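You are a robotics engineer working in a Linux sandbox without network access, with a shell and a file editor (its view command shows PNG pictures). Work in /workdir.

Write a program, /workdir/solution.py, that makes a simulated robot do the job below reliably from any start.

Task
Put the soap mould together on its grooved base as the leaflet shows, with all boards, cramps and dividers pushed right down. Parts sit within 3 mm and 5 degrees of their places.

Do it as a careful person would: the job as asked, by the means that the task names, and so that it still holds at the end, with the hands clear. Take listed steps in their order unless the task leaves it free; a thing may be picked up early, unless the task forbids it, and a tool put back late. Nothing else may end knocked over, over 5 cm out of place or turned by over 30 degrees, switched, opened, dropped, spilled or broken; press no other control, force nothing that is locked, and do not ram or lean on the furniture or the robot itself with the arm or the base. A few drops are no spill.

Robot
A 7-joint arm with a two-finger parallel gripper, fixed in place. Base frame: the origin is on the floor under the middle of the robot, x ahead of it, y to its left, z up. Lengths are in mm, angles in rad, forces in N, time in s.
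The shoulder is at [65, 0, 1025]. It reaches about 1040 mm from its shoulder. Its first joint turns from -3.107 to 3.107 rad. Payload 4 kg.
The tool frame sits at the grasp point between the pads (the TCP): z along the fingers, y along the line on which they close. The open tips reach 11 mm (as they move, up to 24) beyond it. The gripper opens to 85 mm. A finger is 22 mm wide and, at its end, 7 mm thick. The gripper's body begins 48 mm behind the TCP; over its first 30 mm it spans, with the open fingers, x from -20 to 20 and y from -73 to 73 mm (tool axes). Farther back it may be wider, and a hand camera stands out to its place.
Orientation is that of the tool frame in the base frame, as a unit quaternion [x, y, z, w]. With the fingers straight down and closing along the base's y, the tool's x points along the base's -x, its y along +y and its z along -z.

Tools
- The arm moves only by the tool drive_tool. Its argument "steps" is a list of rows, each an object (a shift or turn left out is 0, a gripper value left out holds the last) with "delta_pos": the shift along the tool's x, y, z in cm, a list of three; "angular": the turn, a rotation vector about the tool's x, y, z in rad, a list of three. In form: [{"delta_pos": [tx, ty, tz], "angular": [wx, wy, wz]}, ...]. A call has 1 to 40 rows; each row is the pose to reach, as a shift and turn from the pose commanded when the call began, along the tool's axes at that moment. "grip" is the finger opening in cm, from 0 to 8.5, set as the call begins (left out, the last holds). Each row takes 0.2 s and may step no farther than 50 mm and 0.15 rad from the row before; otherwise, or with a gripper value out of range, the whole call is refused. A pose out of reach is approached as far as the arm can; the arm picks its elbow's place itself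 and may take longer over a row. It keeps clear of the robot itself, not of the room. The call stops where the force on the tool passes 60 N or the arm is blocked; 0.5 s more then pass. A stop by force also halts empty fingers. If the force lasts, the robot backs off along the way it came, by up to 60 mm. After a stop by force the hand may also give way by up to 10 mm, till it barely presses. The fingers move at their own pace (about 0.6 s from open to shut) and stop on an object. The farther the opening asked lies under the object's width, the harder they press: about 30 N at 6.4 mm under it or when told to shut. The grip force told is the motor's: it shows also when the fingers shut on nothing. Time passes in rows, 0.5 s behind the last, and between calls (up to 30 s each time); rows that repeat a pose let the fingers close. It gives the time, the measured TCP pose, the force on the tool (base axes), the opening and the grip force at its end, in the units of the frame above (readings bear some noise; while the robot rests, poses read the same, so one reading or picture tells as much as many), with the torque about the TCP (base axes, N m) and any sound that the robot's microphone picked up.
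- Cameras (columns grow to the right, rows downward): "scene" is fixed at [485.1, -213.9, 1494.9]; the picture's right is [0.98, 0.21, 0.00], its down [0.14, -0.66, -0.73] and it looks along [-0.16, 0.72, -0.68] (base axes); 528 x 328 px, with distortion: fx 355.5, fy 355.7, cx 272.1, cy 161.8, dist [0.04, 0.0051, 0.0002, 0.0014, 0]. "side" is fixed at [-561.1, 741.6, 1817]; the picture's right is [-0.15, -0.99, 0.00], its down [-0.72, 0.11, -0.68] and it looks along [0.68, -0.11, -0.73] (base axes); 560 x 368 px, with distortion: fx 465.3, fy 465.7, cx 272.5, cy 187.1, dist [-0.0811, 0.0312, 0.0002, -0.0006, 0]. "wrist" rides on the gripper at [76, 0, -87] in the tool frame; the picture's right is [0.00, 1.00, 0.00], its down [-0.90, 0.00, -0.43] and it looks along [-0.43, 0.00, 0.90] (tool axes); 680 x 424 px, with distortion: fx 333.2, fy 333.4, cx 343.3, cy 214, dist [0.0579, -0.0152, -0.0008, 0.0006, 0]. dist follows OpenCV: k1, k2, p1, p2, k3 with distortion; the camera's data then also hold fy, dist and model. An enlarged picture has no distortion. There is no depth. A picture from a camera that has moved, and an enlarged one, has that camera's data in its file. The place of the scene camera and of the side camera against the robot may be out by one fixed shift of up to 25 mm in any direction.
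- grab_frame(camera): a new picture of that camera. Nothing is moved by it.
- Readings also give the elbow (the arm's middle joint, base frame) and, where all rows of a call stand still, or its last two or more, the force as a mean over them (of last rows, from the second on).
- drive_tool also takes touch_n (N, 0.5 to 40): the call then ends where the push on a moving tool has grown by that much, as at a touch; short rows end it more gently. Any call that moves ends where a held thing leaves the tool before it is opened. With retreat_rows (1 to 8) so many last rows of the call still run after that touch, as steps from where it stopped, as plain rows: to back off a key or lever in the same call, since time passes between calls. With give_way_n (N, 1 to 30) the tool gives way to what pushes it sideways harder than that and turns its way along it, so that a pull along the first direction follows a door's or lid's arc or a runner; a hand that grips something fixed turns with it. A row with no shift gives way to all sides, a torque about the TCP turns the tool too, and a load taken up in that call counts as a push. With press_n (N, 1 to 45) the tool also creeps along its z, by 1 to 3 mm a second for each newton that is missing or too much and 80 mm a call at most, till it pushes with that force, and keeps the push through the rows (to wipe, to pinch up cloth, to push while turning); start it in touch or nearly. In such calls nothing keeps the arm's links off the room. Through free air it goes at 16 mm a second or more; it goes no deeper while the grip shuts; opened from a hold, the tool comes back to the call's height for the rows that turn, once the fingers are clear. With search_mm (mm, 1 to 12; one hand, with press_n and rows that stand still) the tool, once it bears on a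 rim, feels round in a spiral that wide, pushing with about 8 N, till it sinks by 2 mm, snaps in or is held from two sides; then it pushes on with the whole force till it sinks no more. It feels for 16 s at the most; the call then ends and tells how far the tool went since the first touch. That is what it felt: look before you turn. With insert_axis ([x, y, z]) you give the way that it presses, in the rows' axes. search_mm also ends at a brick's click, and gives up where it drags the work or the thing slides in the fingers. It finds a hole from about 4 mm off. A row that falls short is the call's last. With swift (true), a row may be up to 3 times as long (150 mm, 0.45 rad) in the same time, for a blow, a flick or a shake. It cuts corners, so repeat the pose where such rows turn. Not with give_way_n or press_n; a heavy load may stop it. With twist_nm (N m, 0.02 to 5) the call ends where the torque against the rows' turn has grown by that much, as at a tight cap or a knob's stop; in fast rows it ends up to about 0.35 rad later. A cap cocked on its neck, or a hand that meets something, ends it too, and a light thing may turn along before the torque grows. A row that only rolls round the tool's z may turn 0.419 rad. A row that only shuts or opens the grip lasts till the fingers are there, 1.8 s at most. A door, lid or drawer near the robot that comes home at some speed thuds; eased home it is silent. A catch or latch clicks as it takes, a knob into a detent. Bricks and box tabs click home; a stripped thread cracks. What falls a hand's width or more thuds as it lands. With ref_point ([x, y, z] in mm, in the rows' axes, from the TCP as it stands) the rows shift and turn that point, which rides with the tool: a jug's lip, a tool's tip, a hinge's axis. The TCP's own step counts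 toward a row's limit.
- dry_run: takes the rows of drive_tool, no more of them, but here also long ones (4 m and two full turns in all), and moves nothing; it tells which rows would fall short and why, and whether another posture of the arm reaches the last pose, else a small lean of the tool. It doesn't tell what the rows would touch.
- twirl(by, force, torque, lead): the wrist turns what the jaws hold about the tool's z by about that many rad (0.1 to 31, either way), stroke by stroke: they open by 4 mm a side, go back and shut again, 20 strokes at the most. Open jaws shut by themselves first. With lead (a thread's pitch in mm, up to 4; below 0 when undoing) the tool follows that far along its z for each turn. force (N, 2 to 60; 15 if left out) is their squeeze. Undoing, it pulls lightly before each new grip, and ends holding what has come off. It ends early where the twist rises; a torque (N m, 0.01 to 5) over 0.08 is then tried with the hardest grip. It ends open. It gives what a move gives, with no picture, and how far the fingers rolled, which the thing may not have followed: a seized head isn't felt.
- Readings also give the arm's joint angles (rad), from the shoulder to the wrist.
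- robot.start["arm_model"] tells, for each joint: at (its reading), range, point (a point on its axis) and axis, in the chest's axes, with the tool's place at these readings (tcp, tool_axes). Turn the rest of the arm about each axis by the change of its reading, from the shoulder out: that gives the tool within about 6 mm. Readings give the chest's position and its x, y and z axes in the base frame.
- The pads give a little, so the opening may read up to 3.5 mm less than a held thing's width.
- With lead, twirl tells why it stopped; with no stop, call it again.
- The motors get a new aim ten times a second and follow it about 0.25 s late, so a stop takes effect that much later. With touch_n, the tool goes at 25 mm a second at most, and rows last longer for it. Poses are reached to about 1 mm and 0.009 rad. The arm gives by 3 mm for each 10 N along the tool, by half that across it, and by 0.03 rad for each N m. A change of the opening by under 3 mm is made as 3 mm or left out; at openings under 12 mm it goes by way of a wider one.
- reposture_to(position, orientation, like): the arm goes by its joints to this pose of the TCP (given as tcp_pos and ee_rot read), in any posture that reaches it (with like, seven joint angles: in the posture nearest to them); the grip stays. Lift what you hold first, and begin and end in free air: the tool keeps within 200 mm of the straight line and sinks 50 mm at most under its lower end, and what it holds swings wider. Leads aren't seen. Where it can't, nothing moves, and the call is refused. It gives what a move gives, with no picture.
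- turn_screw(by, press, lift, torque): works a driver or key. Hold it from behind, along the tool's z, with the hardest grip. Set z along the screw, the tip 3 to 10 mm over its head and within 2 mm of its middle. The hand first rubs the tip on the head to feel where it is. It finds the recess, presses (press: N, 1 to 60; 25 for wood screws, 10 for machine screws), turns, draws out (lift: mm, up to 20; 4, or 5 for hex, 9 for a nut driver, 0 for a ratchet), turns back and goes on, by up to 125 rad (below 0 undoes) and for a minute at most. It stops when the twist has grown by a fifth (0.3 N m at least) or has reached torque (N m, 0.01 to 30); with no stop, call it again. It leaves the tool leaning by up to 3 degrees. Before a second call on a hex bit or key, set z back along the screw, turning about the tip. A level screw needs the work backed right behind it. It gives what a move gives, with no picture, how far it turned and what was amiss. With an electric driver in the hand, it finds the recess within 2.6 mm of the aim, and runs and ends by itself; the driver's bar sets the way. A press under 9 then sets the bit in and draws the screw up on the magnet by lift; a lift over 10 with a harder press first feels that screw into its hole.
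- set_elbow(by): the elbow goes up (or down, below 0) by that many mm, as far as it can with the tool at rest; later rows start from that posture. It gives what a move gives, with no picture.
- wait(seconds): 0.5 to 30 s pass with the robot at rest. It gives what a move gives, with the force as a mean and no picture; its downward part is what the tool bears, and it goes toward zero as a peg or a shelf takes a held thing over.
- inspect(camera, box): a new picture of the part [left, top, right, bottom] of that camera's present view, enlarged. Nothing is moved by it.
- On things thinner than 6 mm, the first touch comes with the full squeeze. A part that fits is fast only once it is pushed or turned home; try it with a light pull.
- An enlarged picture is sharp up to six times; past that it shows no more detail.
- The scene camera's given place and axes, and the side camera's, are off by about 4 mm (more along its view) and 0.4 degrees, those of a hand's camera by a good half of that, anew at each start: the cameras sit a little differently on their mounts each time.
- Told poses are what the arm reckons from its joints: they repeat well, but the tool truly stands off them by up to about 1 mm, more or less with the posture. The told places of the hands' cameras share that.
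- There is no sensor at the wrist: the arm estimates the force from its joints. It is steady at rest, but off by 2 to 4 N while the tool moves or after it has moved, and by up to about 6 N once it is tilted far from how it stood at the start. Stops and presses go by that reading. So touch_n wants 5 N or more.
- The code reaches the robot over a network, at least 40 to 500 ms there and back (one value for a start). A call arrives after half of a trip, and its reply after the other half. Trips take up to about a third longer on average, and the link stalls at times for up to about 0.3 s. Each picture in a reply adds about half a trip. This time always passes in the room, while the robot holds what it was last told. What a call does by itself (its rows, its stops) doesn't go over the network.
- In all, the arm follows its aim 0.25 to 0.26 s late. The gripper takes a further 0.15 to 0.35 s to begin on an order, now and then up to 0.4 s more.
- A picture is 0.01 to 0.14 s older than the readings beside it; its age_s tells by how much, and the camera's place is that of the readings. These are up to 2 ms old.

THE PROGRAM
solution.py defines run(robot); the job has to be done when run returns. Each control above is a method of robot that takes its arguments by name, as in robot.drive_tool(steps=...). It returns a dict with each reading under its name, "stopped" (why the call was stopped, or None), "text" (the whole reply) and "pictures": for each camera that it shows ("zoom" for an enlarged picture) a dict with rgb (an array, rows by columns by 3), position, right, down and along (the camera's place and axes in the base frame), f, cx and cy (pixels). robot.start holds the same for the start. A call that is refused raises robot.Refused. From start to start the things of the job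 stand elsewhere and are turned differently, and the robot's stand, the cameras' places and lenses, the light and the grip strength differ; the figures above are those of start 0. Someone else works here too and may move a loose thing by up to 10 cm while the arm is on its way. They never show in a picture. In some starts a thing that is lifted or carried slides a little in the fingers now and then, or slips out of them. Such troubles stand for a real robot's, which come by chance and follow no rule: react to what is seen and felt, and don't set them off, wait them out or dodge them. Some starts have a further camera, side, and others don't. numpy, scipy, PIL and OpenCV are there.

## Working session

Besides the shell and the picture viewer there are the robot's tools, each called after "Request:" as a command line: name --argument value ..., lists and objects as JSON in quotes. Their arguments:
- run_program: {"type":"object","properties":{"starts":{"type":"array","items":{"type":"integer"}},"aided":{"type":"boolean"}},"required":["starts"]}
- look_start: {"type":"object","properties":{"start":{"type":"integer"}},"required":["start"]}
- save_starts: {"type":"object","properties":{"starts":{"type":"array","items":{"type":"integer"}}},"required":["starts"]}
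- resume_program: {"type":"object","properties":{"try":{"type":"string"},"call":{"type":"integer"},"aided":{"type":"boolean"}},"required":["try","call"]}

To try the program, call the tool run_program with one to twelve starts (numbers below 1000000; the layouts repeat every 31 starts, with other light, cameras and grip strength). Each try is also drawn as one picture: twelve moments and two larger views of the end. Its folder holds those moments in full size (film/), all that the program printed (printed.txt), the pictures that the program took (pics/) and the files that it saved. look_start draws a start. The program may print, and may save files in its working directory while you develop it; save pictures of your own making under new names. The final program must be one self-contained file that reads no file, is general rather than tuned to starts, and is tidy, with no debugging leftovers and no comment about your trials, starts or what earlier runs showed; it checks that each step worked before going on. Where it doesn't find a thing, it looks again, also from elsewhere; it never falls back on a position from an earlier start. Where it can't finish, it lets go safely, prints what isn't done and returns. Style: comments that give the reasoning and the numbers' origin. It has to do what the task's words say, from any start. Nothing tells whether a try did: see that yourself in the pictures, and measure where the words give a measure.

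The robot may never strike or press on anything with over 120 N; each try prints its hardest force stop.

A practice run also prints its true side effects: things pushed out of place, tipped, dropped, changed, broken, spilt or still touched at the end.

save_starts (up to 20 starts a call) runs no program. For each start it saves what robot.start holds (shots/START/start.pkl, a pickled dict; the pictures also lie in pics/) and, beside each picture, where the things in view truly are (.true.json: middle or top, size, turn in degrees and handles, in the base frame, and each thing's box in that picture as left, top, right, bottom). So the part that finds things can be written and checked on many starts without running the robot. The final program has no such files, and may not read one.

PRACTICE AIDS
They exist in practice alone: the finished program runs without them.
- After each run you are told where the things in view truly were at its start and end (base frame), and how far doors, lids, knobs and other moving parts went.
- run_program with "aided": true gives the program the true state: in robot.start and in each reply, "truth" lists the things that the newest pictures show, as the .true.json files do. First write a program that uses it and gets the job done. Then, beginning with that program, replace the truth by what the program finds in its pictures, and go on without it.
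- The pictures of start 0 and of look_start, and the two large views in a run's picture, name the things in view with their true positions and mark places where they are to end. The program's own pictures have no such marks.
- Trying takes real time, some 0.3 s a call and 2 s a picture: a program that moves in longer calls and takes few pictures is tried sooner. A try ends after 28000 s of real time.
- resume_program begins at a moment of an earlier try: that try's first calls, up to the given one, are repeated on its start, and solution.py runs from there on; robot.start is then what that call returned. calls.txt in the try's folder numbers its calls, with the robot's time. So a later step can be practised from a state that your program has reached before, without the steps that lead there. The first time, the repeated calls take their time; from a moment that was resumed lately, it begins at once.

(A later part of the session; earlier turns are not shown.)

Request:
run_program --starts '[23]' --aided true

```text
start 23: the program ran to its end; ended at 261 s after 191 calls; force stops 0; side effects: mould side1 is still touched; mould side1 does not stay where it was left; picture: runs/016_start23/film.png
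truly, at the start (base frame, mm): grooved mould base middle [419.0, 379.0, 752.0], turned -53.0 degrees; long mould side middle [281.0, 546.0, 772.0], turned 39.0 degrees; short mould end middle [98.0, 593.0, 768.0], turned -49.0 degrees; dark wooden cramp middle [416.0, 142.0, 763.0], turned 42.0 degrees; long mould side middle [257.0, 626.0, 772.0], turned 38.0 degrees; short mould end middle [166.0, 738.0, 768.0], turned 10.0 degrees; dark wooden cramp middle [299.0, 214.0, 763.0], turned 43.0 degrees; long white divider middle [630.0, 171.0, 784.0], turned 36.0 degrees; short white divider middle [657.0, 134.0, 784.0], turned -54.0 degrees; short white divider middle [683.0, 98.0, 784.0], turned -54.0 degrees; short white divider middle [710.0, 62.0, 784.0], turned -54.0 degrees
truly, at the end (base frame, mm): grooved mould base middle [421.0, 378.0, 752.0], turned -53.0 degrees; long mould side middle [372.0, 340.0, 787.0], turned -53.0 degrees; short mould end middle [98.0, 593.0, 768.0], turned -49.0 degrees; dark wooden cramp middle [416.0, 142.0, 763.0], turned 42.0 degrees; long mould side middle [470.0, 415.0, 790.0], turned 127.0 degrees; short mould end middle [166.0, 738.0, 768.0], turned 10.0 degrees; dark wooden cramp middle [299.0, 214.0, 763.0], turned 43.0 degrees; long white divider middle [630.0, 171.0, 784.0], turned 36.0 degrees; short white divider middle [657.0, 134.0, 784.0], turned -54.0 degrees; short white divider middle [683.0, 98.0, 784.0], turned -54.0 degrees; short white divider middle [710.0, 62.0, 784.0], turned -54.0 degrees; leaflet middle [639.0, 615.0, 874.0], turned -60.0 degrees; divider holder middle [670.0, 116.0, 756.0], turned -54.0 degrees; unwrapped green soap cube middle [938.0, 343.0, 763.0], turned -44.0 degrees
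0.35, -0.35, 0.7, -0.7)):
               ~~~~~~~~~~~~^^^^^^^
  File "solution.py", line 1270, in w
    out=fn(self,*a,**k)
  File "solution.py", line 1147, in hook_in
    self.line_up(-0.4, seat.rim - 2.5, tilt, 0.7, aside)
    ~~~~~~~~~~~~^^^^^^^^^^^^^^^^^^^^^^^^^^^^^^^^^^^^^^^^
  File "solution.py", line 1270, in w
    out=fn(self,*a,**k)
  File "solution.py", line 1126, in line_up
    self.see()
    ~~~~~~~~^^
  File "solution.py", line 1088, in see
    self.bench.see_held(views)
    ~~~~~~~~~~~~~~~~~~~^^^^^^^
  File "solution.py", line 896, in see_held
    raise Trouble(f"the {self.held.shape.name} has shifted in the fingers")
<run_path>.Trouble: the long side has shifted in the fingers

real 265 s ['131:hook long side', '167:hook long side', '191:the long side has shifted in the fingers']
```

```bash
cd /workdir && ls && wc -l src/*.py && cat src/h_job.py
```

```text
build.sh
dev
devbuild.sh
lg.sh
lib.py
mont.py
pics
runs
shots
solution.py
src
start0
tmp
truth.py
   58 src/a_poses.py
  106 src/b_shapes.py
  317 src/c_fit.py
   86 src/d_find.py
  116 src/e_arm.py
  215 src/f_bench.py
  164 src/g_plan.py
  178 src/h_job.py
 1240 total
# ---------------------------------------------------------------------------------------------
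# The job
# ---------------------------------------------------------------------------------------------

TRAVEL = 185.0      # the TCP over the bench: a held part's foot then clears the full mould (92 mm)
HOVER = 3.0         # a part's foot over a gate while it is lined up
TOUCH = 7.0         # N; the least that the arm tells from the error in its force


class Fitting:
    """Brings the held part down into its seat, by sight and by touch.

    The joints have 1 mm of play, which the neighbours' own play can use up lengthwise. So the
    part goes in as it would by hand: one corner first, well clear of its stop; then that corner
    is brought against the stop, which leaves all the play to the other.
    """

    def __init__(self, bench, seat, grasp):
        self.bench, self.arm, self.part, self.seat = bench, bench.arm, bench.held, seat
        self.sign, self.mark = grasp.sign, grasp.marks.mean(0) * (1, 0, 0.8)
        self.half = CRAMP_SPAN / 2 if seat.shape is CRAMP else seat.shape.length / 2
        self.roll = grasp.roll_at(self.arm, seat.aim(bench.base, (), seat.clear + 8))

    def see(self):
        views = self.bench.look_closely(carry(self.in_hand, self.mark))
        self.bench.see_held(views)
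        self.bench.see_mould(views)

    @property
    def in_hand(self):
        return chained(self.part.links[1:])[-1]

    def tool_for(self, place):
        return place @ inverse(self.in_hand)

    def aim(self, z, rise=0.0, snug=0.0, aside=0.0, bounds=None):
        """The part's pose with its first corner at height z and the other `rise` higher, shifted
        by `snug` toward the first corner's stop and by `aside` crosswise."""
        along = -snug if self.seat.shape is CRAMP else snug
        return (self.seat.aim(self.bench.base, bounds or self.seat.bounds, z)
                @ shift(self.sign * (self.half + along), aside)
                @ turn(self.roll, self.sign * rise / (2 * self.half)) @ shift(-self.sign * self.half))

    def corner_heights(self):
        corners = np.outer((1, -1), (self.sign * self.half, 0, 0))
        return carry(inverse(self.bench.base.pose) @ self.part.pose, corners)[:, 2]

    def line_up(self, station, *aim):
        """Brings a point of the part's foot (1: the first corner, -1: the other) onto the aim, by
        turns of moving and looking. A tick of roll or pitch moves the foot by half a tick of shift,
        so the two together reach a quarter of a millimetre."""
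        foot = shift(self.sign * self.half * station)
        near = lattice(x=(1, 1), y=(1, 1), z=(1, 1), roll=(1, 1), pitch=(1, 1)) * TICK
        allowed = (0.45, 0.2, 0.9, 0.016, max(0.8 / self.half, 0.006), 0.006)
        for turns in range(6):
            goal, held = self.aim(*aim) @ foot, self.in_hand @ foot
            steps = np.vstack([np.zeros(6), in_ticks(difference(self.arm.pose, goal @ inverse(held))) + near])
            misses = np.array([difference(goal, self.arm.pose @ offset(step) @ held) for step in steps])
            misses = abs(misses) / allowed
            best = (misses ** 4).sum(1).argmin()
            if best == 0 or misses[0].max() < 1 + 0.1 * turns:
                return
            self.arm.straight(self.arm.pose @ offset(steps[best]), pace=5)
            self.see()

    def lower(self, place, pace=2.0, touch=TOUCH):
        self.arm.straight(self.tool_for(place), touch=touch, pace=pace)
        self.see()

    def sink(self, by):
        """Lowers the part just as it is lined up."""
        self.lower(shift(*-by * self.bench.base.pose[:3, 2]) @ self.part.pose)

    def hook_in(self, aside):
        """Gets both lower corners 3 mm under the rim; tells whether they are. A corner that lands
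        on the rim turns the part in the pads before the arm feels it, so the strokes are short."""
        seat, tilt = self.seat, 6.0
        self.arm.straight(self.tool_for(self.aim(seat.clear + HOVER + 1, tilt, -1.2, aside)), pace=15)
        self.see()
        self.line_up(1, seat.clear + HOVER, tilt, -1.2, aside)
        self.sink(self.corner_heights()[0] - (seat.rim - 3))
        if self.corner_heights()[0] > seat.rim - 1.2:
            return False
        tilt = min(tilt, seat.rim - seat.place[2, 3] - 2)       # a side's groove is only 7 mm deep
        self.line_up(-0.4, seat.rim - 2.5, tilt, 0.7, aside)
        self.sink(self.corner_heights()[1] - (seat.rim - 3))
        return self.corner_heights().max() < seat.rim - 1.2

    def pass_waist(self, snug, aside):
        z, bounds = self.seat.waist
        self.lower(self.aim(z + HOVER, 0, snug, aside, bounds), pace=3)
        self.line_up(0, z + HOVER, 0, snug, aside, bounds)
        self.sink(self.corner_heights().mean() - (z - 4.5))
        return self.corner_heights().max() < z - 2

    def insert(self):
        name, floor = self.part.shape.name, self.seat.place[2, 3]
        if not any(self.hook_in(aside) for aside in (0, 0, 0.35, -0.35, 0.7, -0.7)):
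            raise Trouble(f"the {name} doesn't go in")
        tries = ((0, 0), (0.5, 0), (-0.5, 0), (0, 0.5), (0, -0.5))
        if self.seat.waist and not any(self.pass_waist(*nudge) for nudge in tries):
            raise Trouble(f"the {name} sticks halfway")
        if self.corner_heights().mean() > floor + 8:
            self.lower(self.aim(floor + 4, bounds=self.seat.waist and self.seat.waist[1]), pace=4)
        self.lower(self.aim(floor - 6, bounds=self.seat.waist and self.seat.waist[1]))
        if self.corner_heights().mean() > floor + 2:
            raise Trouble(f"the {name} doesn't go right down")


class Job:
    def __init__(self, robot):
        self.arm = Arm(robot)
        self.bench = Bench(self.arm)
        self.steps = leaflet()

    @property
    def open_seats(self):
        return [seat for step in self.steps for seat in step if not seat.part]

    def travel(self, goal, opening=None):
        """Goes to a pose near the work by way of the free air over it."""
        arm, z = self.arm, self.bench.level + TRAVEL
        arm.rise(z)
        arm.swing(shift(z=max(z - goal[2, 3], 0)) @ goal, opening)

    def pick(self, part, grasp):
        arm, bench = self.arm, self.bench
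        tool, opening, _ = grasp.at_pick(arm, part.pose)
        self.travel(tool, opening)
        bench.see_part(part)
        arm.swing(shift(z=grasp.depth + 8) @ grasp.at_pick(arm, part.pose)[0])
        bench.see_part(part)
        if arm.straight(grasp.at_pick(arm, part.pose)[0], touch=TOUCH + 3, pace=4):
            raise Trouble(f"the fingers met something beside the {part.shape.name}")
        bench.see_part(part)
        trim = in_ticks(difference(arm.pose, grasp.at_pick(arm, part.pose)[0]) * (0, 1, 0, 0, 0, 1))
        if trim.any():
            arm.drive([trim])
        # The pads square the part up crosswise, and leave it as it is within its own plane.
        planned = inverse(grasp.tool)
        within = difference(planned, inverse(arm.pose) @ part.pose) * (1, 0, 1, 0, 1, 0)
        arm.set_opening(0)
        bench.loose.remove(part)
        bench.held = part
        part.attach([bench.hand], planned @ offset(within), HELD, grasp.pivot)
        bench.see_held([bench.look()])
        arm.straight(shift(z=30) @ arm.pose, pace=10)

    def put(self, seat, grasp, place):
        arm, bench, part = self.arm, self.bench, self.bench.held
        seat.place = place
        fitting = Fitting(bench, seat, grasp)
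        if part.shape is SIDE:      # from over its seat the camera wouldn't see the groove's end
            self.travel(fitting.tool_for(fitting.aim(seat.clear)) @ shift(x=60))
            fitting.see()
        self.travel(fitting.tool_for(fitting.aim(seat.clear)))
        fitting.see()
        fitting.insert()
        seen = difference(bench.base.pose @ place, part.pose) * (1, 1, 0, 0, 0, 1)
        part.attach(bench.base.links, place @ offset(seen), SEATED)
        bench.held, seat.part = None, part
        bench.seated.append(part)
        arm.set_opening(part.shape.width + 2 * GAP)
        arm.rise(bench.level + TRAVEL)
        bench.see_mould([bench.look()])

    def work(self):
        self.bench.survey([seat.shape for seat in self.open_seats])
        for step in self.steps:
            while seats := [seat for seat in step if not seat.part]:
                seat, part, grasp, place = choose(self.bench, seats)
                self.pick(part, grasp)
                self.put(seat, grasp, place)
        self.arm.rise(self.bench.level + TRAVEL + 60)


def run(robot):
    Job(robot).work()
```

```bash
cd /workdir && cat src/a_poses.py src/b_shapes.py src/e_arm.py src/g_plan.py
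```

```text
import functools
import itertools

import cv2
import numpy as np
from scipy import ndimage
from scipy.spatial import cKDTree
from scipy.spatial.transform import Rotation


# ---------------------------------------------------------------------------------------------
# Poses: 4 x 4 matrices, in mm and rad
# ---------------------------------------------------------------------------------------------

def pose(axes, place):
    out = np.eye(4)
    out[:3, :3], out[:3, 3] = axes, place
    return out


def shift(x=0.0, y=0.0, z=0.0):
    return pose(np.eye(3), (x, y, z))


def turn(x=0.0, y=0.0, z=0.0):
    return pose(cv2.Rodrigues(np.array([x, y, z], float))[0], 0.0)


def offset(six):
    """The pose for a shift and a rotation vector; `difference` is its inverse."""
    return shift(*six[:3]) @ turn(*six[3:])


def inverse(a):
    return pose(a[:3, :3].T, -a[:3, :3].T @ a[:3, 3])


def difference(a, b):
    """Shift and rotation vector that lead from pose a to pose b, in a's axes."""
    step = inverse(a) @ b
    return np.r_[step[:3, 3], Rotation.from_matrix(step[:3, :3]).as_rotvec()]


def carry(a, points):
    return np.asarray(points) @ a[:3, :3].T + a[:3, 3]


def heading(a):
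    return np.arctan2(a[1, 0], a[0, 0])


def wrap(angle):
    return (angle + np.pi) % (2 * np.pi) - np.pi


HALF_TURN = turn(z=np.pi)


# ---------------------------------------------------------------------------------------------
# The kit
# ---------------------------------------------------------------------------------------------

ALL = (-999.0, 999.0)


def around(middle, width):
    return middle - width / 2, middle + width / 2


class Shape:
    """A block with square cuts, each given by its ranges in x, y and z.

    The origin is the middle of the underside; x runs along the block, y across it and z up.
    A board that is grooved on one face has that face toward +y.
    """

    def __init__(self, name, size, cuts=(), one_sided=False):
        self.name, self.one_sided = name, one_sided
        self.length, self.width, self.height = size
        limits = [around(0, self.length), around(0, self.width), (0, self.height)]
        planes = [np.unique(np.clip([limits[a]] + [cut[a] for cut in cuts], *limits[a]))
                  for a in range(3)]
        middles = [(p[1:] + p[:-1]) / 2 for p in planes]
        solid = np.ones([len(m) for m in middles], bool)
        for cut in cuts:
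            solid[np.ix_(*[(m > low) & (m < high) for m, (low, high) in zip(middles, cut)])] = False
        self.corners = np.array(list(itertools.product(*limits)))
        self.edges = np.array(list(self._creases(planes, solid)))
        self.boxes = np.array(list(self._boxes(planes, solid)))
        self.outline = np.concatenate([np.linspace(a, b, 2 + int(np.linalg.norm(b - a) / 4))
                                       for a, b in self.edges])

    @staticmethod
    def _creases(planes, solid):
        """A line of the grid is an edge where one or three of the four cells round it are solid."""
        for a, b, c in ((0, 1, 2), (1, 2, 0), (2, 0, 1)):
            cells = np.pad(solid, 1).transpose(a, b, c)
            for j, k in itertools.product(range(len(planes[b])), range(len(planes[c]))):
                creased = cells[:, j:j + 2, k:k + 2].sum((1, 2)) % 2
                for run in np.flatnonzero(np.diff(creased)).reshape(-1, 2):
                    edge = np.empty((2, 3))
                    edge[:, a], edge[:, b], edge[:, c] = planes[a][run], planes[b][j], planes[c][k]
                    yield edge

    @staticmethod
    def _boxes(planes, solid):
        """A few boxes that fill the shape, for telling what it hides."""
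        left = solid.copy()
        while left.any():
            low = np.argwhere(left)[0]
            high = low + 1
            for a, step in enumerate(np.eye(3, dtype=int)):
                while high[a] < solid.shape[a] and solid[tuple(map(slice, low, high + step))].all():
                    high = high + step
            left[tuple(map(slice, low, high))] = False
            yield [[planes[a][corner[a]] for a in range(3)] for corner in (low, high)]


# The kit's sizes, as measured in enlarged pictures. Every joint has about 1 mm of play.
SIDE_Y = 62.0           # the base's grooves, from its middle line
GROOVE_FLOOR = 15.0     # their floor, over the base's underside
END_X = 122.5           # the sides' upright grooves, from their middle
CRAMP_X = 147.0         # the sides' notches
NOTCH_FLOOR = 54.0      # their floor, over the side's underside
CRAMP_LEG = 24.0        # how far a cramp's legs reach under its bar
CRAMP_SPAN = 139.0      # the room between them
SLOT_X = (-59.0, 0.0, 59.0)               # the long divider's slots
SLOT_DEPTH = 35.0
RACK_X = (-67.5, -22.5, 22.5, 67.5)       # the holder's slots
RACK_FLOOR = 8.0

BASE = Shape("base", (360, 176, 22),
             [(around(0, 327.4), around(s * SIDE_Y, 15), (GROOVE_FLOOR, 99)) for s in (-1, 1)])
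SIDE = Shape("long side", (326, 14, 62),
             [(around(s * END_X, 15), (2, 99), ALL) for s in (-1, 1)]
             + [(around(s * CRAMP_X, 17), ALL, (NOTCH_FLOOR, 99)) for s in (-1, 1)], one_sided=True)
END = Shape("short end", (119, 14, 55), [(around(0, 5), (0, 99), ALL)], one_sided=True)
CRAMP = Shape("cramp", (169, 16, 44), [(around(0, CRAMP_SPAN), ALL, (-9, CRAMP_LEG))])
LONG = Shape("long divider", (243, 4, 70), [(around(x, 5), ALL, (SLOT_DEPTH - 0.5, 99)) for x in SLOT_X])
SHORT = Shape("short divider", (109, 4, 70), [(around(0, 5), ALL, (-9, SLOT_DEPTH + 0.5))])
HOLDER = Shape("holder", (180, 90, 30), [(around(x, 5), ALL, (RACK_FLOOR, 99)) for x in RACK_X])
DIVIDERS = (LONG, SHORT)

PAD = Shape("finger pad", (22, 6.5, 37.5))
# The corners of its tip are rounded, so the edges across them aren't there.
PAD.edges = PAD.edges[(PAD.edges[:, 0, 2] == 0) | (PAD.edges[:, 0, 1] == PAD.edges[:, 1, 1])]


class Hand:
    """The gripper at some opening, as boxes in the tool frame."""

    def __init__(self, opening):
        pad = opening / 2
        # The tips swing on an arc, from 11 mm beyond the TCP when open to 24 mm when shut.
        self.tip = 24 - 13 * (opening / 85) ** 3
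        finger = np.array([[(-11, pad, self.tip - 40), (11, pad + 8, self.tip)],
                           [(-11, pad, self.tip - 50), (11, pad + 15, self.tip - 17)],
                           [(-14, pad, self.tip - 60), (14, pad + 26, self.tip - 38)],
                           [(-20, pad, -90), (20, min(pad + 38, 73), self.tip - 48)],
                           [(-20, pad, -90), (20, min(pad + 55, 73), self.tip - 66)]])
        other = np.sort(finger * [1, -1, 1], axis=1)
        self.boxes = np.array([*finger, *other, [(-40, -45, -310), (40, 45, -70)]])


# ---------------------------------------------------------------------------------------------
# The arm
# ---------------------------------------------------------------------------------------------

class Trouble(Exception):
    """A step didn't go as it should, so what is known of the bench can't be trusted any more."""


DOWN = turn(x=np.pi)    # the fingers down, the camera toward +x
WRIST = 309.5           # from the TCP back to the middle of the wrist, by the arm's model
REACH = 731.0           # from the shoulder to there; at 737 the elbow is straight
WIND = 3.2              # the last joint turns 3.05 rad each way, and the elbow's swing adds the rest
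# The arm's aim moves by whole millimetres and half degrees along and about the tool's axes.
TICK = np.array(spread(1.0, np.radians(0.5)))


def in_ticks(step):
    return np.rint(step / TICK) * TICK


class Arm:
    def __init__(self, robot):
        self.robot = robot
        first, second = robot.start["arm_model"]["point"][:2]
        self.shoulder = np.add(robot.start["chest position"], (first[0], first[1], second[2]))
        self._read(robot.start)

    def _read(self, reply):
        self.pose = pose(Rotation.from_quat(reply["ee_rot"]).as_matrix(), reply["tcp_pos"])
        self.opening, self.force = reply["grip_width"], np.array(reply["ft_force"])
        self.joints = reply["joint angles"]

    def drive(self, steps, opening=None, touch=None):
        """Runs steps that count from the present pose. Tells whether a touch of that many
        newtons ended them; where no touch is expected, a stop is trouble."""
        options = {} if opening is None else {"grip": float(np.clip(opening, 0, 85)) / 10}
        if touch:
            options["touch_n"] = touch
        rows = [{"delta_pos": (step[:3] / 10).tolist(), "angular": step[3:].tolist()} for step in steps]
        reply = self.robot.drive_tool(steps=rows, **options)
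        self._read(reply)
        if reply["stopped"] and not touch:
            raise Trouble(f"the arm stopped ({reply['stopped']})")
        return bool(reply["stopped"])

    def set_opening(self, opening):
        # The gripper may take 0.75 s to begin, hence the rows that stand still.
        self.drive(np.zeros((4, 6)), opening)

    def straight(self, goal, opening=None, touch=None, pace=25.0):
        """A short move in a straight line, at `pace` mm a row."""
        step = in_ticks(difference(self.pose, goal))
        rows = max(np.linalg.norm(step[:3]) / pace, np.linalg.norm(step[3:]) / 0.08, 1)
        count = min(int(np.ceil(rows)), 40)
        return self.drive([step * (i + 1) / count for i in range(count)], opening, touch)

    def polar(self, tool):
        """A pose as bearing and distance from the shoulder, height, the hand's turn against the
        bearing (about the last joint's angle) and its two tilts."""
        x, y, _ = tool[:3, 3] - self.shoulder
        quaternion = Rotation.from_matrix((tool @ DOWN)[:3, :3]).as_quat()
        yaw = 2 * np.arctan2(quaternion[2], quaternion[3])
        tilts = difference(turn(z=yaw) @ DOWN, tool)[3:5]
        return np.r_[np.arctan2(y, x), np.hypot(x, y), tool[2, 3], wrap(yaw - np.arctan2(y, x)), tilts]

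    def from_polar(self, bearing, distance, z, yaw=0.0, roll=0.0, pitch=0.0):
        return (shift(*self.shoulder[:2]) @ turn(z=bearing) @ shift(distance, 0, z)
                @ turn(z=yaw) @ DOWN @ turn(roll, pitch))

    def lean(self, tool, hinge):
        """The least turn about the x axis of `hinge` that brings the tool's pose within reach:
        its angle, and the turn as it applies to poses in the base frame."""
        angles = np.outer(np.arange(0, 1.2, 0.004), (1, -1)).ravel()
        wrist, shoulder = carry(inverse(hinge), [carry(tool, (0, 0, -WRIST)), self.shoulder])
        across = complex(*wrist[1:]) * np.exp(1j * angles) - complex(*shoulder[1:])
        within = np.hypot(abs(across), wrist[0] - shoulder[0]) <= REACH
        angle = angles[within.argmax() if within.any() else -1]
        return angle, hinge @ turn(x=angle) @ inverse(hinge)

    def within_reach(self, tool):
        """The pose itself or, if it is too far, the same with the fingers leaning outward."""
        hinge = shift(*tool[:3, 3]) @ turn(z=self.polar(tool)[0] + np.pi / 2)
        return self.lean(tool, hinge)[1] @ tool

    def swing(self, goal, opening=None):
        """A move through free air, on an arc round the shoulder and without winding the last
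        joint through its stop."""
        first, last = self.polar(self.pose), self.polar(goal)
        first[3] = self.joints[6] + wrap(first[3] - self.joints[6])
        nearest = first[3] + wrap(last[3] - first[3])
        if abs(nearest) < max(WIND, abs(first[3]) + 0.01):
            last[3] = nearest

        def path(shares):
            return [self.within_reach(self.from_polar(*first + (last - first) * s)) for s in shares]

        marks = [self.pose] + path(np.arange(1, 11) / 10)
        legs = np.array([difference(a, b) for a, b in zip(marks, marks[1:])]).reshape(-1, 2, 3)
        # A row may make 50 mm and 0.15 rad; the first and last two are shorter, for a soft ride.
        count = int(np.ceil(10 * (np.linalg.norm(legs, axis=2) / (44, 0.125)).max())) + 2
        speeds = np.minimum(3, np.minimum(np.arange(count) + 1, count - np.arange(count)))
        origin, steps = self.pose, []
        for tool in path(np.cumsum(speeds) / speeds.sum()):
            if len(steps) == 39 or steps and np.linalg.norm(steps[-1][3:]) > 2.9:
                self.drive(steps, opening)
                origin, steps = origin @ offset(steps[-1]), []
            steps.append(difference(origin, tool))
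        self.drive(steps + steps[-1:], opening)

    def rise(self, z):
        if self.pose[2, 3] < z - 5:
            self.swing(shift(z=z - self.pose[2, 3]) @ self.pose)
        if abs(self.joints[2]) > 0.8:       # the elbow has swung aside and won't come back by itself
            self._read(self.robot.set_elbow(by=150))


# ---------------------------------------------------------------------------------------------
# The plan: where each part goes, and how it is held on the way
# ---------------------------------------------------------------------------------------------

RIM = GROOVE_FLOOR + SIDE.height        # the top of the sides and ends, over the base's underside


class Seat:
    """A part's place on the base, and the way down to it.

    Heights are those of the part's foot. It is in free air down to `clear`. At `rim` its two
    lower corners (a cramp's: the inner ones) pass what bounds it lengthwise: the parts in the
    seats `bounds`. The parts in `guides` hold it crosswise. Some parts meet a second narrows
    farther down; `waist` gives its height and its bounds.
    """

    def __init__(self, shape, place, clear, rim, bounds=(), guides=(), waist=None):
        self.shape, self.place, self.clear, self.rim = shape, place, clear, rim
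        self.bounds, self.guides, self.waist = bounds, guides, waist
        self.part = None

    def ways_round(self):
        return [self.place] if self.shape.one_sided else [self.place, self.place @ HALF_TURN]

    def bearing_points(self, base, neighbours):
        """The points of this seat's middle line that lie in the neighbours, as drawn and as the
        neighbours really sit within their own play."""
        drawn, real = [], []
        for other in neighbours:
            point = carry(self.place, ((inverse(self.place) @ other.place)[0, 3], 0, 0))
            drawn.append(np.r_[point[:2], RIM])
            real.append(carry(inverse(base.pose) @ other.part.pose @ inverse(other.place), drawn[-1]))
        return carry(inverse(self.place), drawn), carry(inverse(self.place), real)

    def aim(self, base, bounds, z):
        """Where the part has to be, with its foot at height z, to pass midway between all."""
        along = across = yaw = 0.0
        if bounds:
            drawn, real = self.bearing_points(base, bounds)
            along = (real - drawn)[:, 0].mean()
        if self.guides:
            drawn, real = self.bearing_points(base, self.guides)
            across = real[:, 1].mean()
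            if len(self.guides) == 2:
                yaw = (real[1, 1] - real[0, 1]) / (real[1, 0] - real[0, 0])
        return base.pose @ self.place @ shift(along, across, z - self.place[2, 3]) @ turn(z=yaw)


def leaflet():
    """The leaflet's steps in their order, each a list of seats."""
    def both_ways(place):
        return place, HALF_TURN @ place

    def crosswise(x, z):
        return shift(x, 0, z) @ turn(z=np.pi / 2)

    floor, notch = BASE.height, GROOVE_FLOOR + NOTCH_FLOOR
    sides = [Seat(SIDE, place, floor, floor) for place in both_ways(shift(0, -SIDE_Y, GROOVE_FLOOR))]
    ends = [Seat(END, place, RIM, RIM, sides, sides) for place in both_ways(crosswise(END_X, floor))]
    cramps = [Seat(CRAMP, place, RIM, notch, sides, sides, (RIM - CRAMP_LEG, sides))
              for place in both_ways(crosswise(CRAMP_X, notch - CRAMP_LEG))]
    long = [Seat(LONG, shift(z=floor), RIM, RIM, ends, ends)]
    shorts = [Seat(SHORT, crosswise(x, floor), floor + LONG.height, RIM, sides, long,
                   (floor + SLOT_DEPTH, long)) for x in SLOT_X]
    return [sides, ends, cramps, long, shorts]


# How far the finger tips reach under a part's top. Only their last 17 mm are slim, and a seated
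# cramp stands just 12 mm over the end board, which leaves no room for a finger beside it.
DEPTHS = {SIDE: (28, 17), END: (25, 17), CRAMP: (10,), LONG: (25,), SHORT: (25,)}
# Pitches of the hand, in the part's plane, at which whole ticks add up to an upright path.
PITCHES = np.arctan([0, 1 / 4, -1 / 4, 1 / 2, -1 / 2, 3 / 4])
GAP = 5.5       # between a part and each open finger


class Grasp:
    """A way to hold a shape. `tool` is the tool's pose in the shape's frame; the camera is over
    the end at `sign` times x, and the fingers stand `x` from the middle toward that end."""

    def __init__(self, shape, sign, x, pitch, depth, mount):
        self.shape, self.sign, self.x, self.pitch, self.depth = shape, sign, x, pitch, depth
        tips = shift(x, 0, shape.height - depth + PAD.length / 2 * abs(np.sin(pitch)))
        self.tool = (turn(z=np.pi * (sign < 0)) @ tips @ DOWN @ turn(y=pitch)
                     @ shift(z=-Hand(shape.width).tip))
        self.pivot = carry(self.tool, (0, 0, Hand(shape.width).tip - depth / 2))
        # To know where the part is along its length, the camera has to see an end, slot or groove
        # of it. Over the fingers, the picture spans slopes of -0.63 to 0.09.
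        edges, camera = shape.edges, self.tool @ mount
        marks = edges[(edges[:, 0, 2] == shape.height) & (edges[:, 0, 1] != edges[:, 1, 1]), 0]
        _, down, ahead = carry(inverse(camera), marks).T
        self.marks = marks[(down > -0.52 * ahead) & (down < 0)]
        # It is better still if it looks past the end, down to the corner that goes in first.
        sees_foot = sign * camera[0, 3] > shape.length / 2 + 11
        self.cost = 12 * abs(pitch) + abs(x) / 10 - depth / 2 - 8 * sees_foot

    def at_pick(self, arm, place):
        """The tool's pose, opening and lean at a part that stands there. Beyond its upright reach
        the hand leans across the part, which then tips toward it as the fingers shut."""
        tool = place @ self.tool
        hinge = place @ shift(z=self.shape.height - self.depth / 2)
        over = shift(z=self.depth + 10)
        roll = arm.lean(over @ tool, over @ hinge)[0]
        opening = self.shape.width + 2 * GAP + 45 * abs(roll)
        return hinge @ turn(x=roll) @ inverse(hinge) @ tool, opening, roll

    def roll_at(self, arm, place):
        """How far the held part has to lean for the arm to bring its foot there."""
        return arm.lean(place @ self.tool, place)[0]


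def grasps(shape, mount):
    # Farther than 60 mm from its middle, a board's weight would turn it between the pads.
    places = [x for x in range(-60, 61, 5) if abs(x) < shape.length / 2 - 19]
    every = itertools.product((1, -1), places, PITCHES, DEPTHS[shape])
    return [grasp for grasp in (Grasp(shape, *way, mount) for way in every) if len(grasp.marks)]


def obstacles(bodies, place):
    """The points of the bodies that a hand at a part in that place might touch."""
    points = np.concatenate([carry(body.pose, body.shape.outline) for body in bodies])
    x, y, z = carry(inverse(place), points).T
    return points[(abs(x) < 130) & (abs(y) < 90) & (z > 25)]


def awkwardness(arm, tool, opening, points):
    """A cost that grows as the hand comes within 6 mm of a point and as its last joint nears its stop."""
    room = clearance(Hand(opening), tool, points)
    return max(6 - room, 0) ** 2 + 10 * max(abs(arm.polar(tool)[3]) - 2.7, 0)


def choose(bench, seats):
    """The seat to fill next, with the part, grasp and way round for it. Parts are shared out
    among all the open seats, so that the last one isn't left with a part that doesn't suit it."""
    arm, shape = bench.arm, seats[0].shape
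    parts = [part for part in bench.loose if part.shape is shape]
    if not parts:
        raise Trouble(f"no {shape.name} is to be seen")
    ways = grasps(shape, bench.mount.value)

    def pick_costs(part):
        place = part.pose
        points = obstacles(bench.but(part), place)
        for grasp in ways:
            tool, opening, roll = grasp.at_pick(arm, place)
            yield grasp.cost + 60 * abs(roll) + awkwardness(arm, tool, opening, points)

    def put_costs(seat, place):
        points, over = obstacles(bench.but(), place), place @ shift(z=seat.clear + 8 - seat.place[2, 3])
        for grasp in ways:
            yield (400 * abs(grasp.roll_at(arm, over))
                   + awkwardness(arm, place @ grasp.tool, shape.width + 2 * GAP, points))

    picks, best = {part: list(pick_costs(part)) for part in parts}, {}
    for seat in seats:
        puts = np.array([list(put_costs(seat, bench.base.pose @ place)) for place in seat.ways_round()])
        for part in parts:
            costs = puts + picks[part]
            i, j = np.unravel_index(costs.argmin(), costs.shape)
            best[seat, part] = costs[i, j], picks[part][j], seat, part, ways[j], seat.ways_round()[i]
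    shares = [[best[pair] for pair in zip(order, parts)] for order in itertools.permutations(seats)]
    share = min(shares, key=lambda moves: sum(move[0] for move in moves))
    return min(share, key=lambda move: move[1])[2:]
```

```bash
cd /workdir && cat src/c_fit.py
```

```text
# ---------------------------------------------------------------------------------------------
# Measuring: the shapes' edges are fitted to the edges in the pictures
# ---------------------------------------------------------------------------------------------

class Link:
    """An uncertain pose: its estimate, what is expected of it and the expected error per axis."""

    def __init__(self, expected, spread):
        self.expect(expected, spread)

    def expect(self, expected, spread):
        self.value, self.expected = expected, expected
        self.spread = np.array(spread, float)


def spread(mm, rad):
    return (mm,) * 3 + (rad,) * 3


def chained(links):
    """The pose in the base frame behind each link of a chain."""
    return list(itertools.accumulate((link.value for link in links), np.matmul))


def clearance(shape, place, points):
    """How far the nearest of the points is from a shape at that place; below 0 if it is inside."""
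    points = carry(inverse(place), points).T.copy()
    outside = np.maximum(shape.boxes[:, 0, :, None] - points, points - shape.boxes[:, 1, :, None])
    return outside.max(1).min(initial=99)


class Body:
    """A shape at the end of a chain of links, one of which is its own."""

    def __init__(self, shape, links):
        self.shape, self.links, self.link = shape, links, links[-1]

    def attach(self, links, place, error, pivot=(0, 0, 0)):
        """Hangs the body on another chain. Its own link then turns it about the pivot."""
        self.link = Link(place @ shift(*pivot), error)
        self.links = links + [self.link, Link(inverse(shift(*pivot)), error)]

    @property
    def pose(self):
        return chained(self.links)[-1]

    def hides(self, points, eye):
        """For each point, whether this body stands between it and the eye."""
        back = inverse(self.pose)
        points, eye = carry(back, points), carry(back, eye)
        enter, leave = 0.0, 1.0
        for axis in range(3):
            # Boxes are taken a hair smaller, so that an edge isn't hidden by its own faces.
            low, high = (self.shape.boxes[:, :, axis] + (0.03, -0.03)).T[:, :, None] - points[:, axis]
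            ray = eye[axis] - points[:, axis] + 1e-9
            low, high = low / ray, high / ray
            enter = np.maximum(enter, np.minimum(low, high))
            leave = np.minimum(leave, np.maximum(low, high))
        return (enter < leave).any(0)

    def overlaps(self, other):
        """Whether the line along this body's upper half runs into the other."""
        line = np.outer(np.linspace(-0.45, 0.45, 30), (self.shape.length, 0, 0))
        line[:, 2] = 0.8 * self.shape.height
        return clearance(other.shape, other.pose, carry(self.pose, line)) < 1.5


def camera_pose(picture):
    axes = np.column_stack([picture[name] for name in ("right", "down", "along")])
    return pose(Rotation.from_matrix(axes).as_matrix(), picture["position"])


class View:
    """A picture without its distortion, and the chain of links that leads to its camera."""

    def __init__(self, picture, links, screens=()):
        self.picture, self.links = picture, links
        self.f, self.middle = picture["f"], np.array([picture["cx"], picture["cy"]])
        self.image = np.asarray(picture["rgb"], np.float32)
        self.size = np.array(self.image.shape[1::-1])
        self.valid = np.ones(self.image.shape[:2], bool)
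        if "dist" in picture:
            plain = np.array([[self.f, 0, self.middle[0]], [0, self.f, self.middle[1]], [0, 0, 1]])
            lens = plain.copy()
            lens[1, 1] = picture["fy"]
            u, v = cv2.initUndistortRectifyMap(lens, np.array(picture["dist"], float), None, plain,
                                               tuple(self.size.tolist()), cv2.CV_32FC1)
            self.image = cv2.remap(self.image, u, v, cv2.INTER_CUBIC, borderMode=cv2.BORDER_REPLICATE)
            self.valid = (u >= 0) & (v >= 0) & (u <= self.size[0] - 1) & (v <= self.size[1] - 1)
        for screen in screens:
            coarse = np.moveaxis(np.mgrid[2:self.size[0]:4, 2:self.size[1]:4], 0, -1)
            behind = screen.hides(self.pose[:3, 3] + 400 * self.rays(coarse.reshape(-1, 2)),
                                  self.pose[:3, 3]).reshape(coarse.shape[:2]).T
            self.valid &= cv2.resize(behind.astype(np.float32), tuple(self.size.tolist())) < 0.5
        self.valid = cv2.erode(self.valid.astype(np.uint8), np.ones((9, 9)), borderValue=0) > 0

    @property
    def pose(self):
        return chained(self.links)[-1]

    def project(self, points):
        """The pixels of points in the base frame, and their depths."""
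        local = carry(inverse(self.pose), points)
        depth = np.maximum(local[..., 2], 1.0)
        return self.f * local[..., :2] / depth[..., None] + self.middle, depth

    def rays(self, pixels):
        flat = (pixels - self.middle) / self.f
        return np.concatenate([flat, np.ones_like(flat[..., :1])], -1) @ self.pose[:3, :3].T

    def onto_level(self, pixels, z):
        """Where the pixels' rays meet the level plane at height z."""
        eye, rays = self.pose[:3, 3], self.rays(pixels)
        return eye + rays * (z - eye[2]) / np.minimum(rays[..., 2:], -1e-3)

    def cells(self, points):
        """The rows and columns of points; those outside fall on the picture's invalid rim."""
        pixels = np.clip(np.rint(self.project(points)[0]), 0, self.size - 1).astype(int)
        return pixels[..., 1], pixels[..., 0]

    def sees(self, points, bodies=()):
        """For each point, whether it is in the picture and hidden by neither hand nor bodies."""
        seen = self.valid[self.cells(points)]
        for body in bodies:
            seen[seen] = ~body.hides(points[seen], self.pose[:3, 3])
        return seen

    def colours(self, pixels):
        grid = pixels.reshape(len(pixels), -1, 2).astype(np.float32)
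        out = cv2.remap(self.image, grid, None, cv2.INTER_LINEAR, borderMode=cv2.BORDER_REPLICATE)
        return out.reshape(pixels.shape[:-1] + (3,))

    def redness(self):
        """About -0.08 on the green bench, 0 on the white dividers and over 0.15 on all wood."""
        red, green, _ = cv2.split(cv2.GaussianBlur(self.image, (0, 0), 0.8))
        return (red - green) / (red + green + 8)

    def segments(self):
        """Straight lines in brightness and in hue (dark wood differs from the bench only in hue)."""
        planes = 16 * np.sqrt(self.image[..., 0].clip(0)), 100 + 400 * self.redness
        found = [cv2.createLineSegmentDetector().detect(plane.clip(0, 255).astype(np.uint8))[0]
                 for plane in planes]
        return np.concatenate([np.zeros((0, 2, 2))]
                              + [lines.reshape(-1, 2, 2) for lines in found if lines is not None])

    def slopes(self):
        """How clearly an edge runs near each pixel (0 to 1), with its normal's angle doubled."""
        image = np.log(cv2.GaussianBlur(self.image, (0, 0), 0.7).clip(0) + 20)
        slope = cv2.Sobel(image, -1, 1, 0) / 8 + 1j * cv2.Sobel(image, -1, 0, 1) / 8
        doubled = ndimage.gaussian_filter((slope ** 2).sum(2), 1.3)
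        return doubled / (abs(doubled) + 0.04 ** 2)


class Probes:
    """Short pieces of the bodies' visible edges in one view, each with the contrast across it."""

    PIECE = 12      # px; averaging along a piece brings out faint wood-on-wood edges in the grain

    def __init__(self, view, bodies, others, reach):
        self.view, self.bodies = view, bodies
        self._lay_out(list(bodies) + list(others))
        if len(self.owner):
            self._read_contrast(reach)

    def _lay_out(self, hiders):
        view = self.view
        edges = np.concatenate([body.shape.edges for body in self.bodies])
        placed = np.concatenate([carry(body.pose, body.shape.edges) for body in self.bodies])
        owner = np.repeat(np.arange(len(self.bodies)), [len(b.shape.edges) for b in self.bodies])
        ends = view.project(placed)[0]
        count = np.linalg.norm(ends[:, 1] - ends[:, 0], axis=1) / self.PIECE
        count = np.clip(np.ceil(count), 1, 80).astype(int)
        edge = np.repeat(np.arange(len(edges)), count)
        index = np.arange(len(edge)) - np.repeat(np.cumsum(count) - count, count)

        def along(lines, part):
            share = ((index + part) / count[edge])[:, None]
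            return lines[edge, 0] + (lines[edge, 1] - lines[edge, 0]) * share

        first, last = along(placed, 0.15), along(placed, 0.85)
        span = view.project(last)[0] - view.project(first)[0]
        length = np.linalg.norm(span, axis=1)
        keep = length > 2
        keep[keep] = view.sees(first[keep], hiders)
        keep[keep] = view.sees(last[keep], hiders)
        self.points, self.edge, self.owner = along(edges, 0.5)[keep], edge[keep], owner[edge[keep]]
        self.pixels, depth = view.project(along(placed, 0.5)[keep])
        self.span, self.px_per_mm = span[keep], view.f / depth
        self.normal = self.span[:, ::-1] * [1, -1] / length[keep, None]
        # Shading shifts a whole edge alike, so a long edge doesn't count for all of its pieces.
        pieces = np.bincount(self.edge, minlength=1)[self.edge]
        self.weight = np.minimum(length[keep] / 7, 1) / (1 + pieces / 8)
        # Two edges under 2.5 px apart blur into one, which then tells little about either.
        a, b = cKDTree(self.pixels).query_pairs(self.PIECE, output_type="ndarray").T
        gap = self.pixels[a] - self.pixels[b]
        merged = ((self.edge[a] != self.edge[b])
                  & (abs((self.normal[a] * self.normal[b]).sum(1)) > 0.95)
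                  & (abs((gap * self.normal[a]).sum(1)) < 2.5)
                  & (np.linalg.norm(gap, axis=1) < 1 + 0.5 * (length[keep][a] + length[keep][b])))
        self.weight[np.r_[a[merged], b[merged]]] *= 0.25

    def _read_contrast(self, reach):
        self.radius = int(np.clip(reach * np.median(self.px_per_mm), 3, 60)) + 6
        across = np.arange(-self.radius, self.radius + 1.0)
        grid = (self.pixels[:, None, None] + self.normal[:, None, None] * across[:, None, None]
                + self.span[:, None, None] * np.linspace(-0.5, 0.5, 7)[:, None])
        profile = self.view.colours(grid).mean(2)
        slope = np.linalg.norm(ndimage.gaussian_filter1d(profile, 0.8, 1, order=1), axis=2)
        # Broad slopes are soft shadows and grain. What is left is rated against the brightness
        # nearby, so that an edge in the arm's shadow counts like one in the light.
        sharp = slope - ndimage.grey_opening(slope, size=(1, 11))
        level = ndimage.uniform_filter1d(np.linalg.norm(profile, axis=2), 7, 1)
        ratio = (sharp / (1.5 + 0.02 * level)) ** 1.5
        self.contrast = ratio / (1 + ratio)
        left, mid, right = slope[:, :-2], slope[:, 1:-1], slope[:, 2:]
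        peaks = np.where((mid > left) & (mid >= right), self.contrast[:, 1:-1], 0)
        places = across[1:-1] + np.clip((right - left) / (4 * mid - 2 * (left + right) + 1e-6), -1, 1)
        best = np.argsort(-peaks, axis=1)[:, :6]
        self.peak_at = np.take_along_axis(places, best, 1)
        self.peak_contrast = np.take_along_axis(peaks, best, 1)

    def follow(self):
        """Each piece as things now stand: its place, how far it has moved across itself in the
        picture (px), and how that changes as it moves in the base frame."""
        poses = np.array([body.pose for body in self.bodies])[self.owner]
        places = np.einsum("nij,nj->ni", poses[:, :3, :3], self.points) + poses[:, :3, 3]
        pixels, depth = self.view.project(places)
        moved = ((pixels - self.pixels) * self.normal).sum(1)
        inward = -((pixels - self.view.middle) * self.normal).sum(1)
        gain = np.c_[self.view.f * self.normal, inward] / depth[:, None]
        return places, moved, gain @ self.view.pose[:3, :3].T

    def jacobian(self, links):
        places, _, gain = self.follow()
        out = np.zeros((len(places), len(links), 6))
        chains = [(body.links, self.owner == i, 1) for i, body in enumerate(self.bodies)]
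        for chain, rows, sign in chains + [(self.view.links, self.owner >= 0, -1)]:
            for link, at in zip(chain, chained(chain)):
                if link in links:
                    lever = np.cross(places[rows] - at[:3, 3], gain[rows])
                    out[rows, links.index(link)] += sign * np.c_[gain[rows] @ at[:3, :3],
                                                                 lever @ at[:3, :3]]
        return out.reshape(len(places), -1)

    def match(self, mm):
        """For each piece, the way to the likeliest edge within about that many mm, and its trust."""
        misses = self.peak_at - self.follow()[1][:, None]
        width = np.maximum(mm * self.px_per_mm, 0.8)[:, None]
        trust = self.peak_contrast * np.exp(-0.5 * (misses / width) ** 2)
        best = np.arange(len(misses)), trust.argmax(1)
        return misses[best], trust[best]


def probe(views, bodies, others, reach):
    sets = (Probes(view, bodies, others, reach) for view in views)
    return [probes for probes in sets if len(probes.owner)]


EDGE_ERROR = 0.3    # px; the scatter of fitted edge pieces


def fit(views, bodies, links, others=(), reach=1.5):
    """Adjusts the links so that the bodies' edges meet those in the views, from up to about
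    `reach` mm off. `others` only hide."""
    prior = np.concatenate([link.spread for link in links]) ** -2.0
    for widths in (np.geomspace(reach, 0.4, 5), (0.4, 0.3, 0.2, 0.2)):
        sets = probe(views, bodies, others, 2.5 * widths[0])
        jacobians = [probes.jacobian(links) for probes in sets]
        for width in widths:
            normal = np.diag(prior)
            pull = prior * np.concatenate([difference(link.value, link.expected) for link in links])
            for probes, jacobian in zip(sets, jacobians):
                miss, trust = probes.match(width)
                weighted = jacobian.T * (trust * probes.weight / EDGE_ERROR ** 2)
                normal += weighted @ jacobian
                pull += weighted @ miss
            for link, step in zip(links, np.linalg.solve(normal, pull).reshape(-1, 6)):
                link.value = link.value @ offset(step)


def search(views, bodies, link, steps, others=()):
    """Which of the link's steps (rows of six) lays the bodies' edges on the most contrast, and by
    how many edge pieces' worth it beats staying. This gets past the neighbouring edges on which
    a fit from farther off would catch."""
    size = max(body.shape.length for body in bodies) / 2
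    reach = abs(steps[:, :3]).max() * 1.4 + abs(steps[:, 3:]).max() * size
    score = -1e-3 * np.linalg.norm(steps * spread(1, size), axis=1)     # the shortest in a tie
    for probes in probe(views, bodies, others, reach):
        contrast = np.pad(probes.contrast * probes.weight[:, None], ((0, 0), (1, 1)))
        for gain, row in zip(probes.jacobian([link]), contrast):
            score += row.take((steps @ gain + probes.radius + 1.5).astype(int), mode="clip")
            score -= row[probes.radius + 1]
    return steps[score.argmax()], score.max()


def lattice(**axes):
    """All steps on a grid; each named axis is given as (limit, spacing)."""
    ranges = []
    for name in ("x", "y", "z", "roll", "pitch", "yaw"):
        limit, spacing = axes.get(name, (0, 1))
        count = int(round(limit / spacing))
        ranges.append(np.arange(-count, count + 1) * spacing)
    return np.stack(np.meshgrid(*ranges), -1).reshape(-1, 6)


def support(views, body, others=(), mm=0.4):
    """How well the body's visible edges show in the views (0 to 1), and how much of it is visible."""
    found = total = 0.0
    for probes in probe(views, [body], others, 2 * mm):
        found += (probes.match(mm)[1] * probes.weight).sum()
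        total += probes.weight.sum()
    return found / max(total, 1.0), total
```

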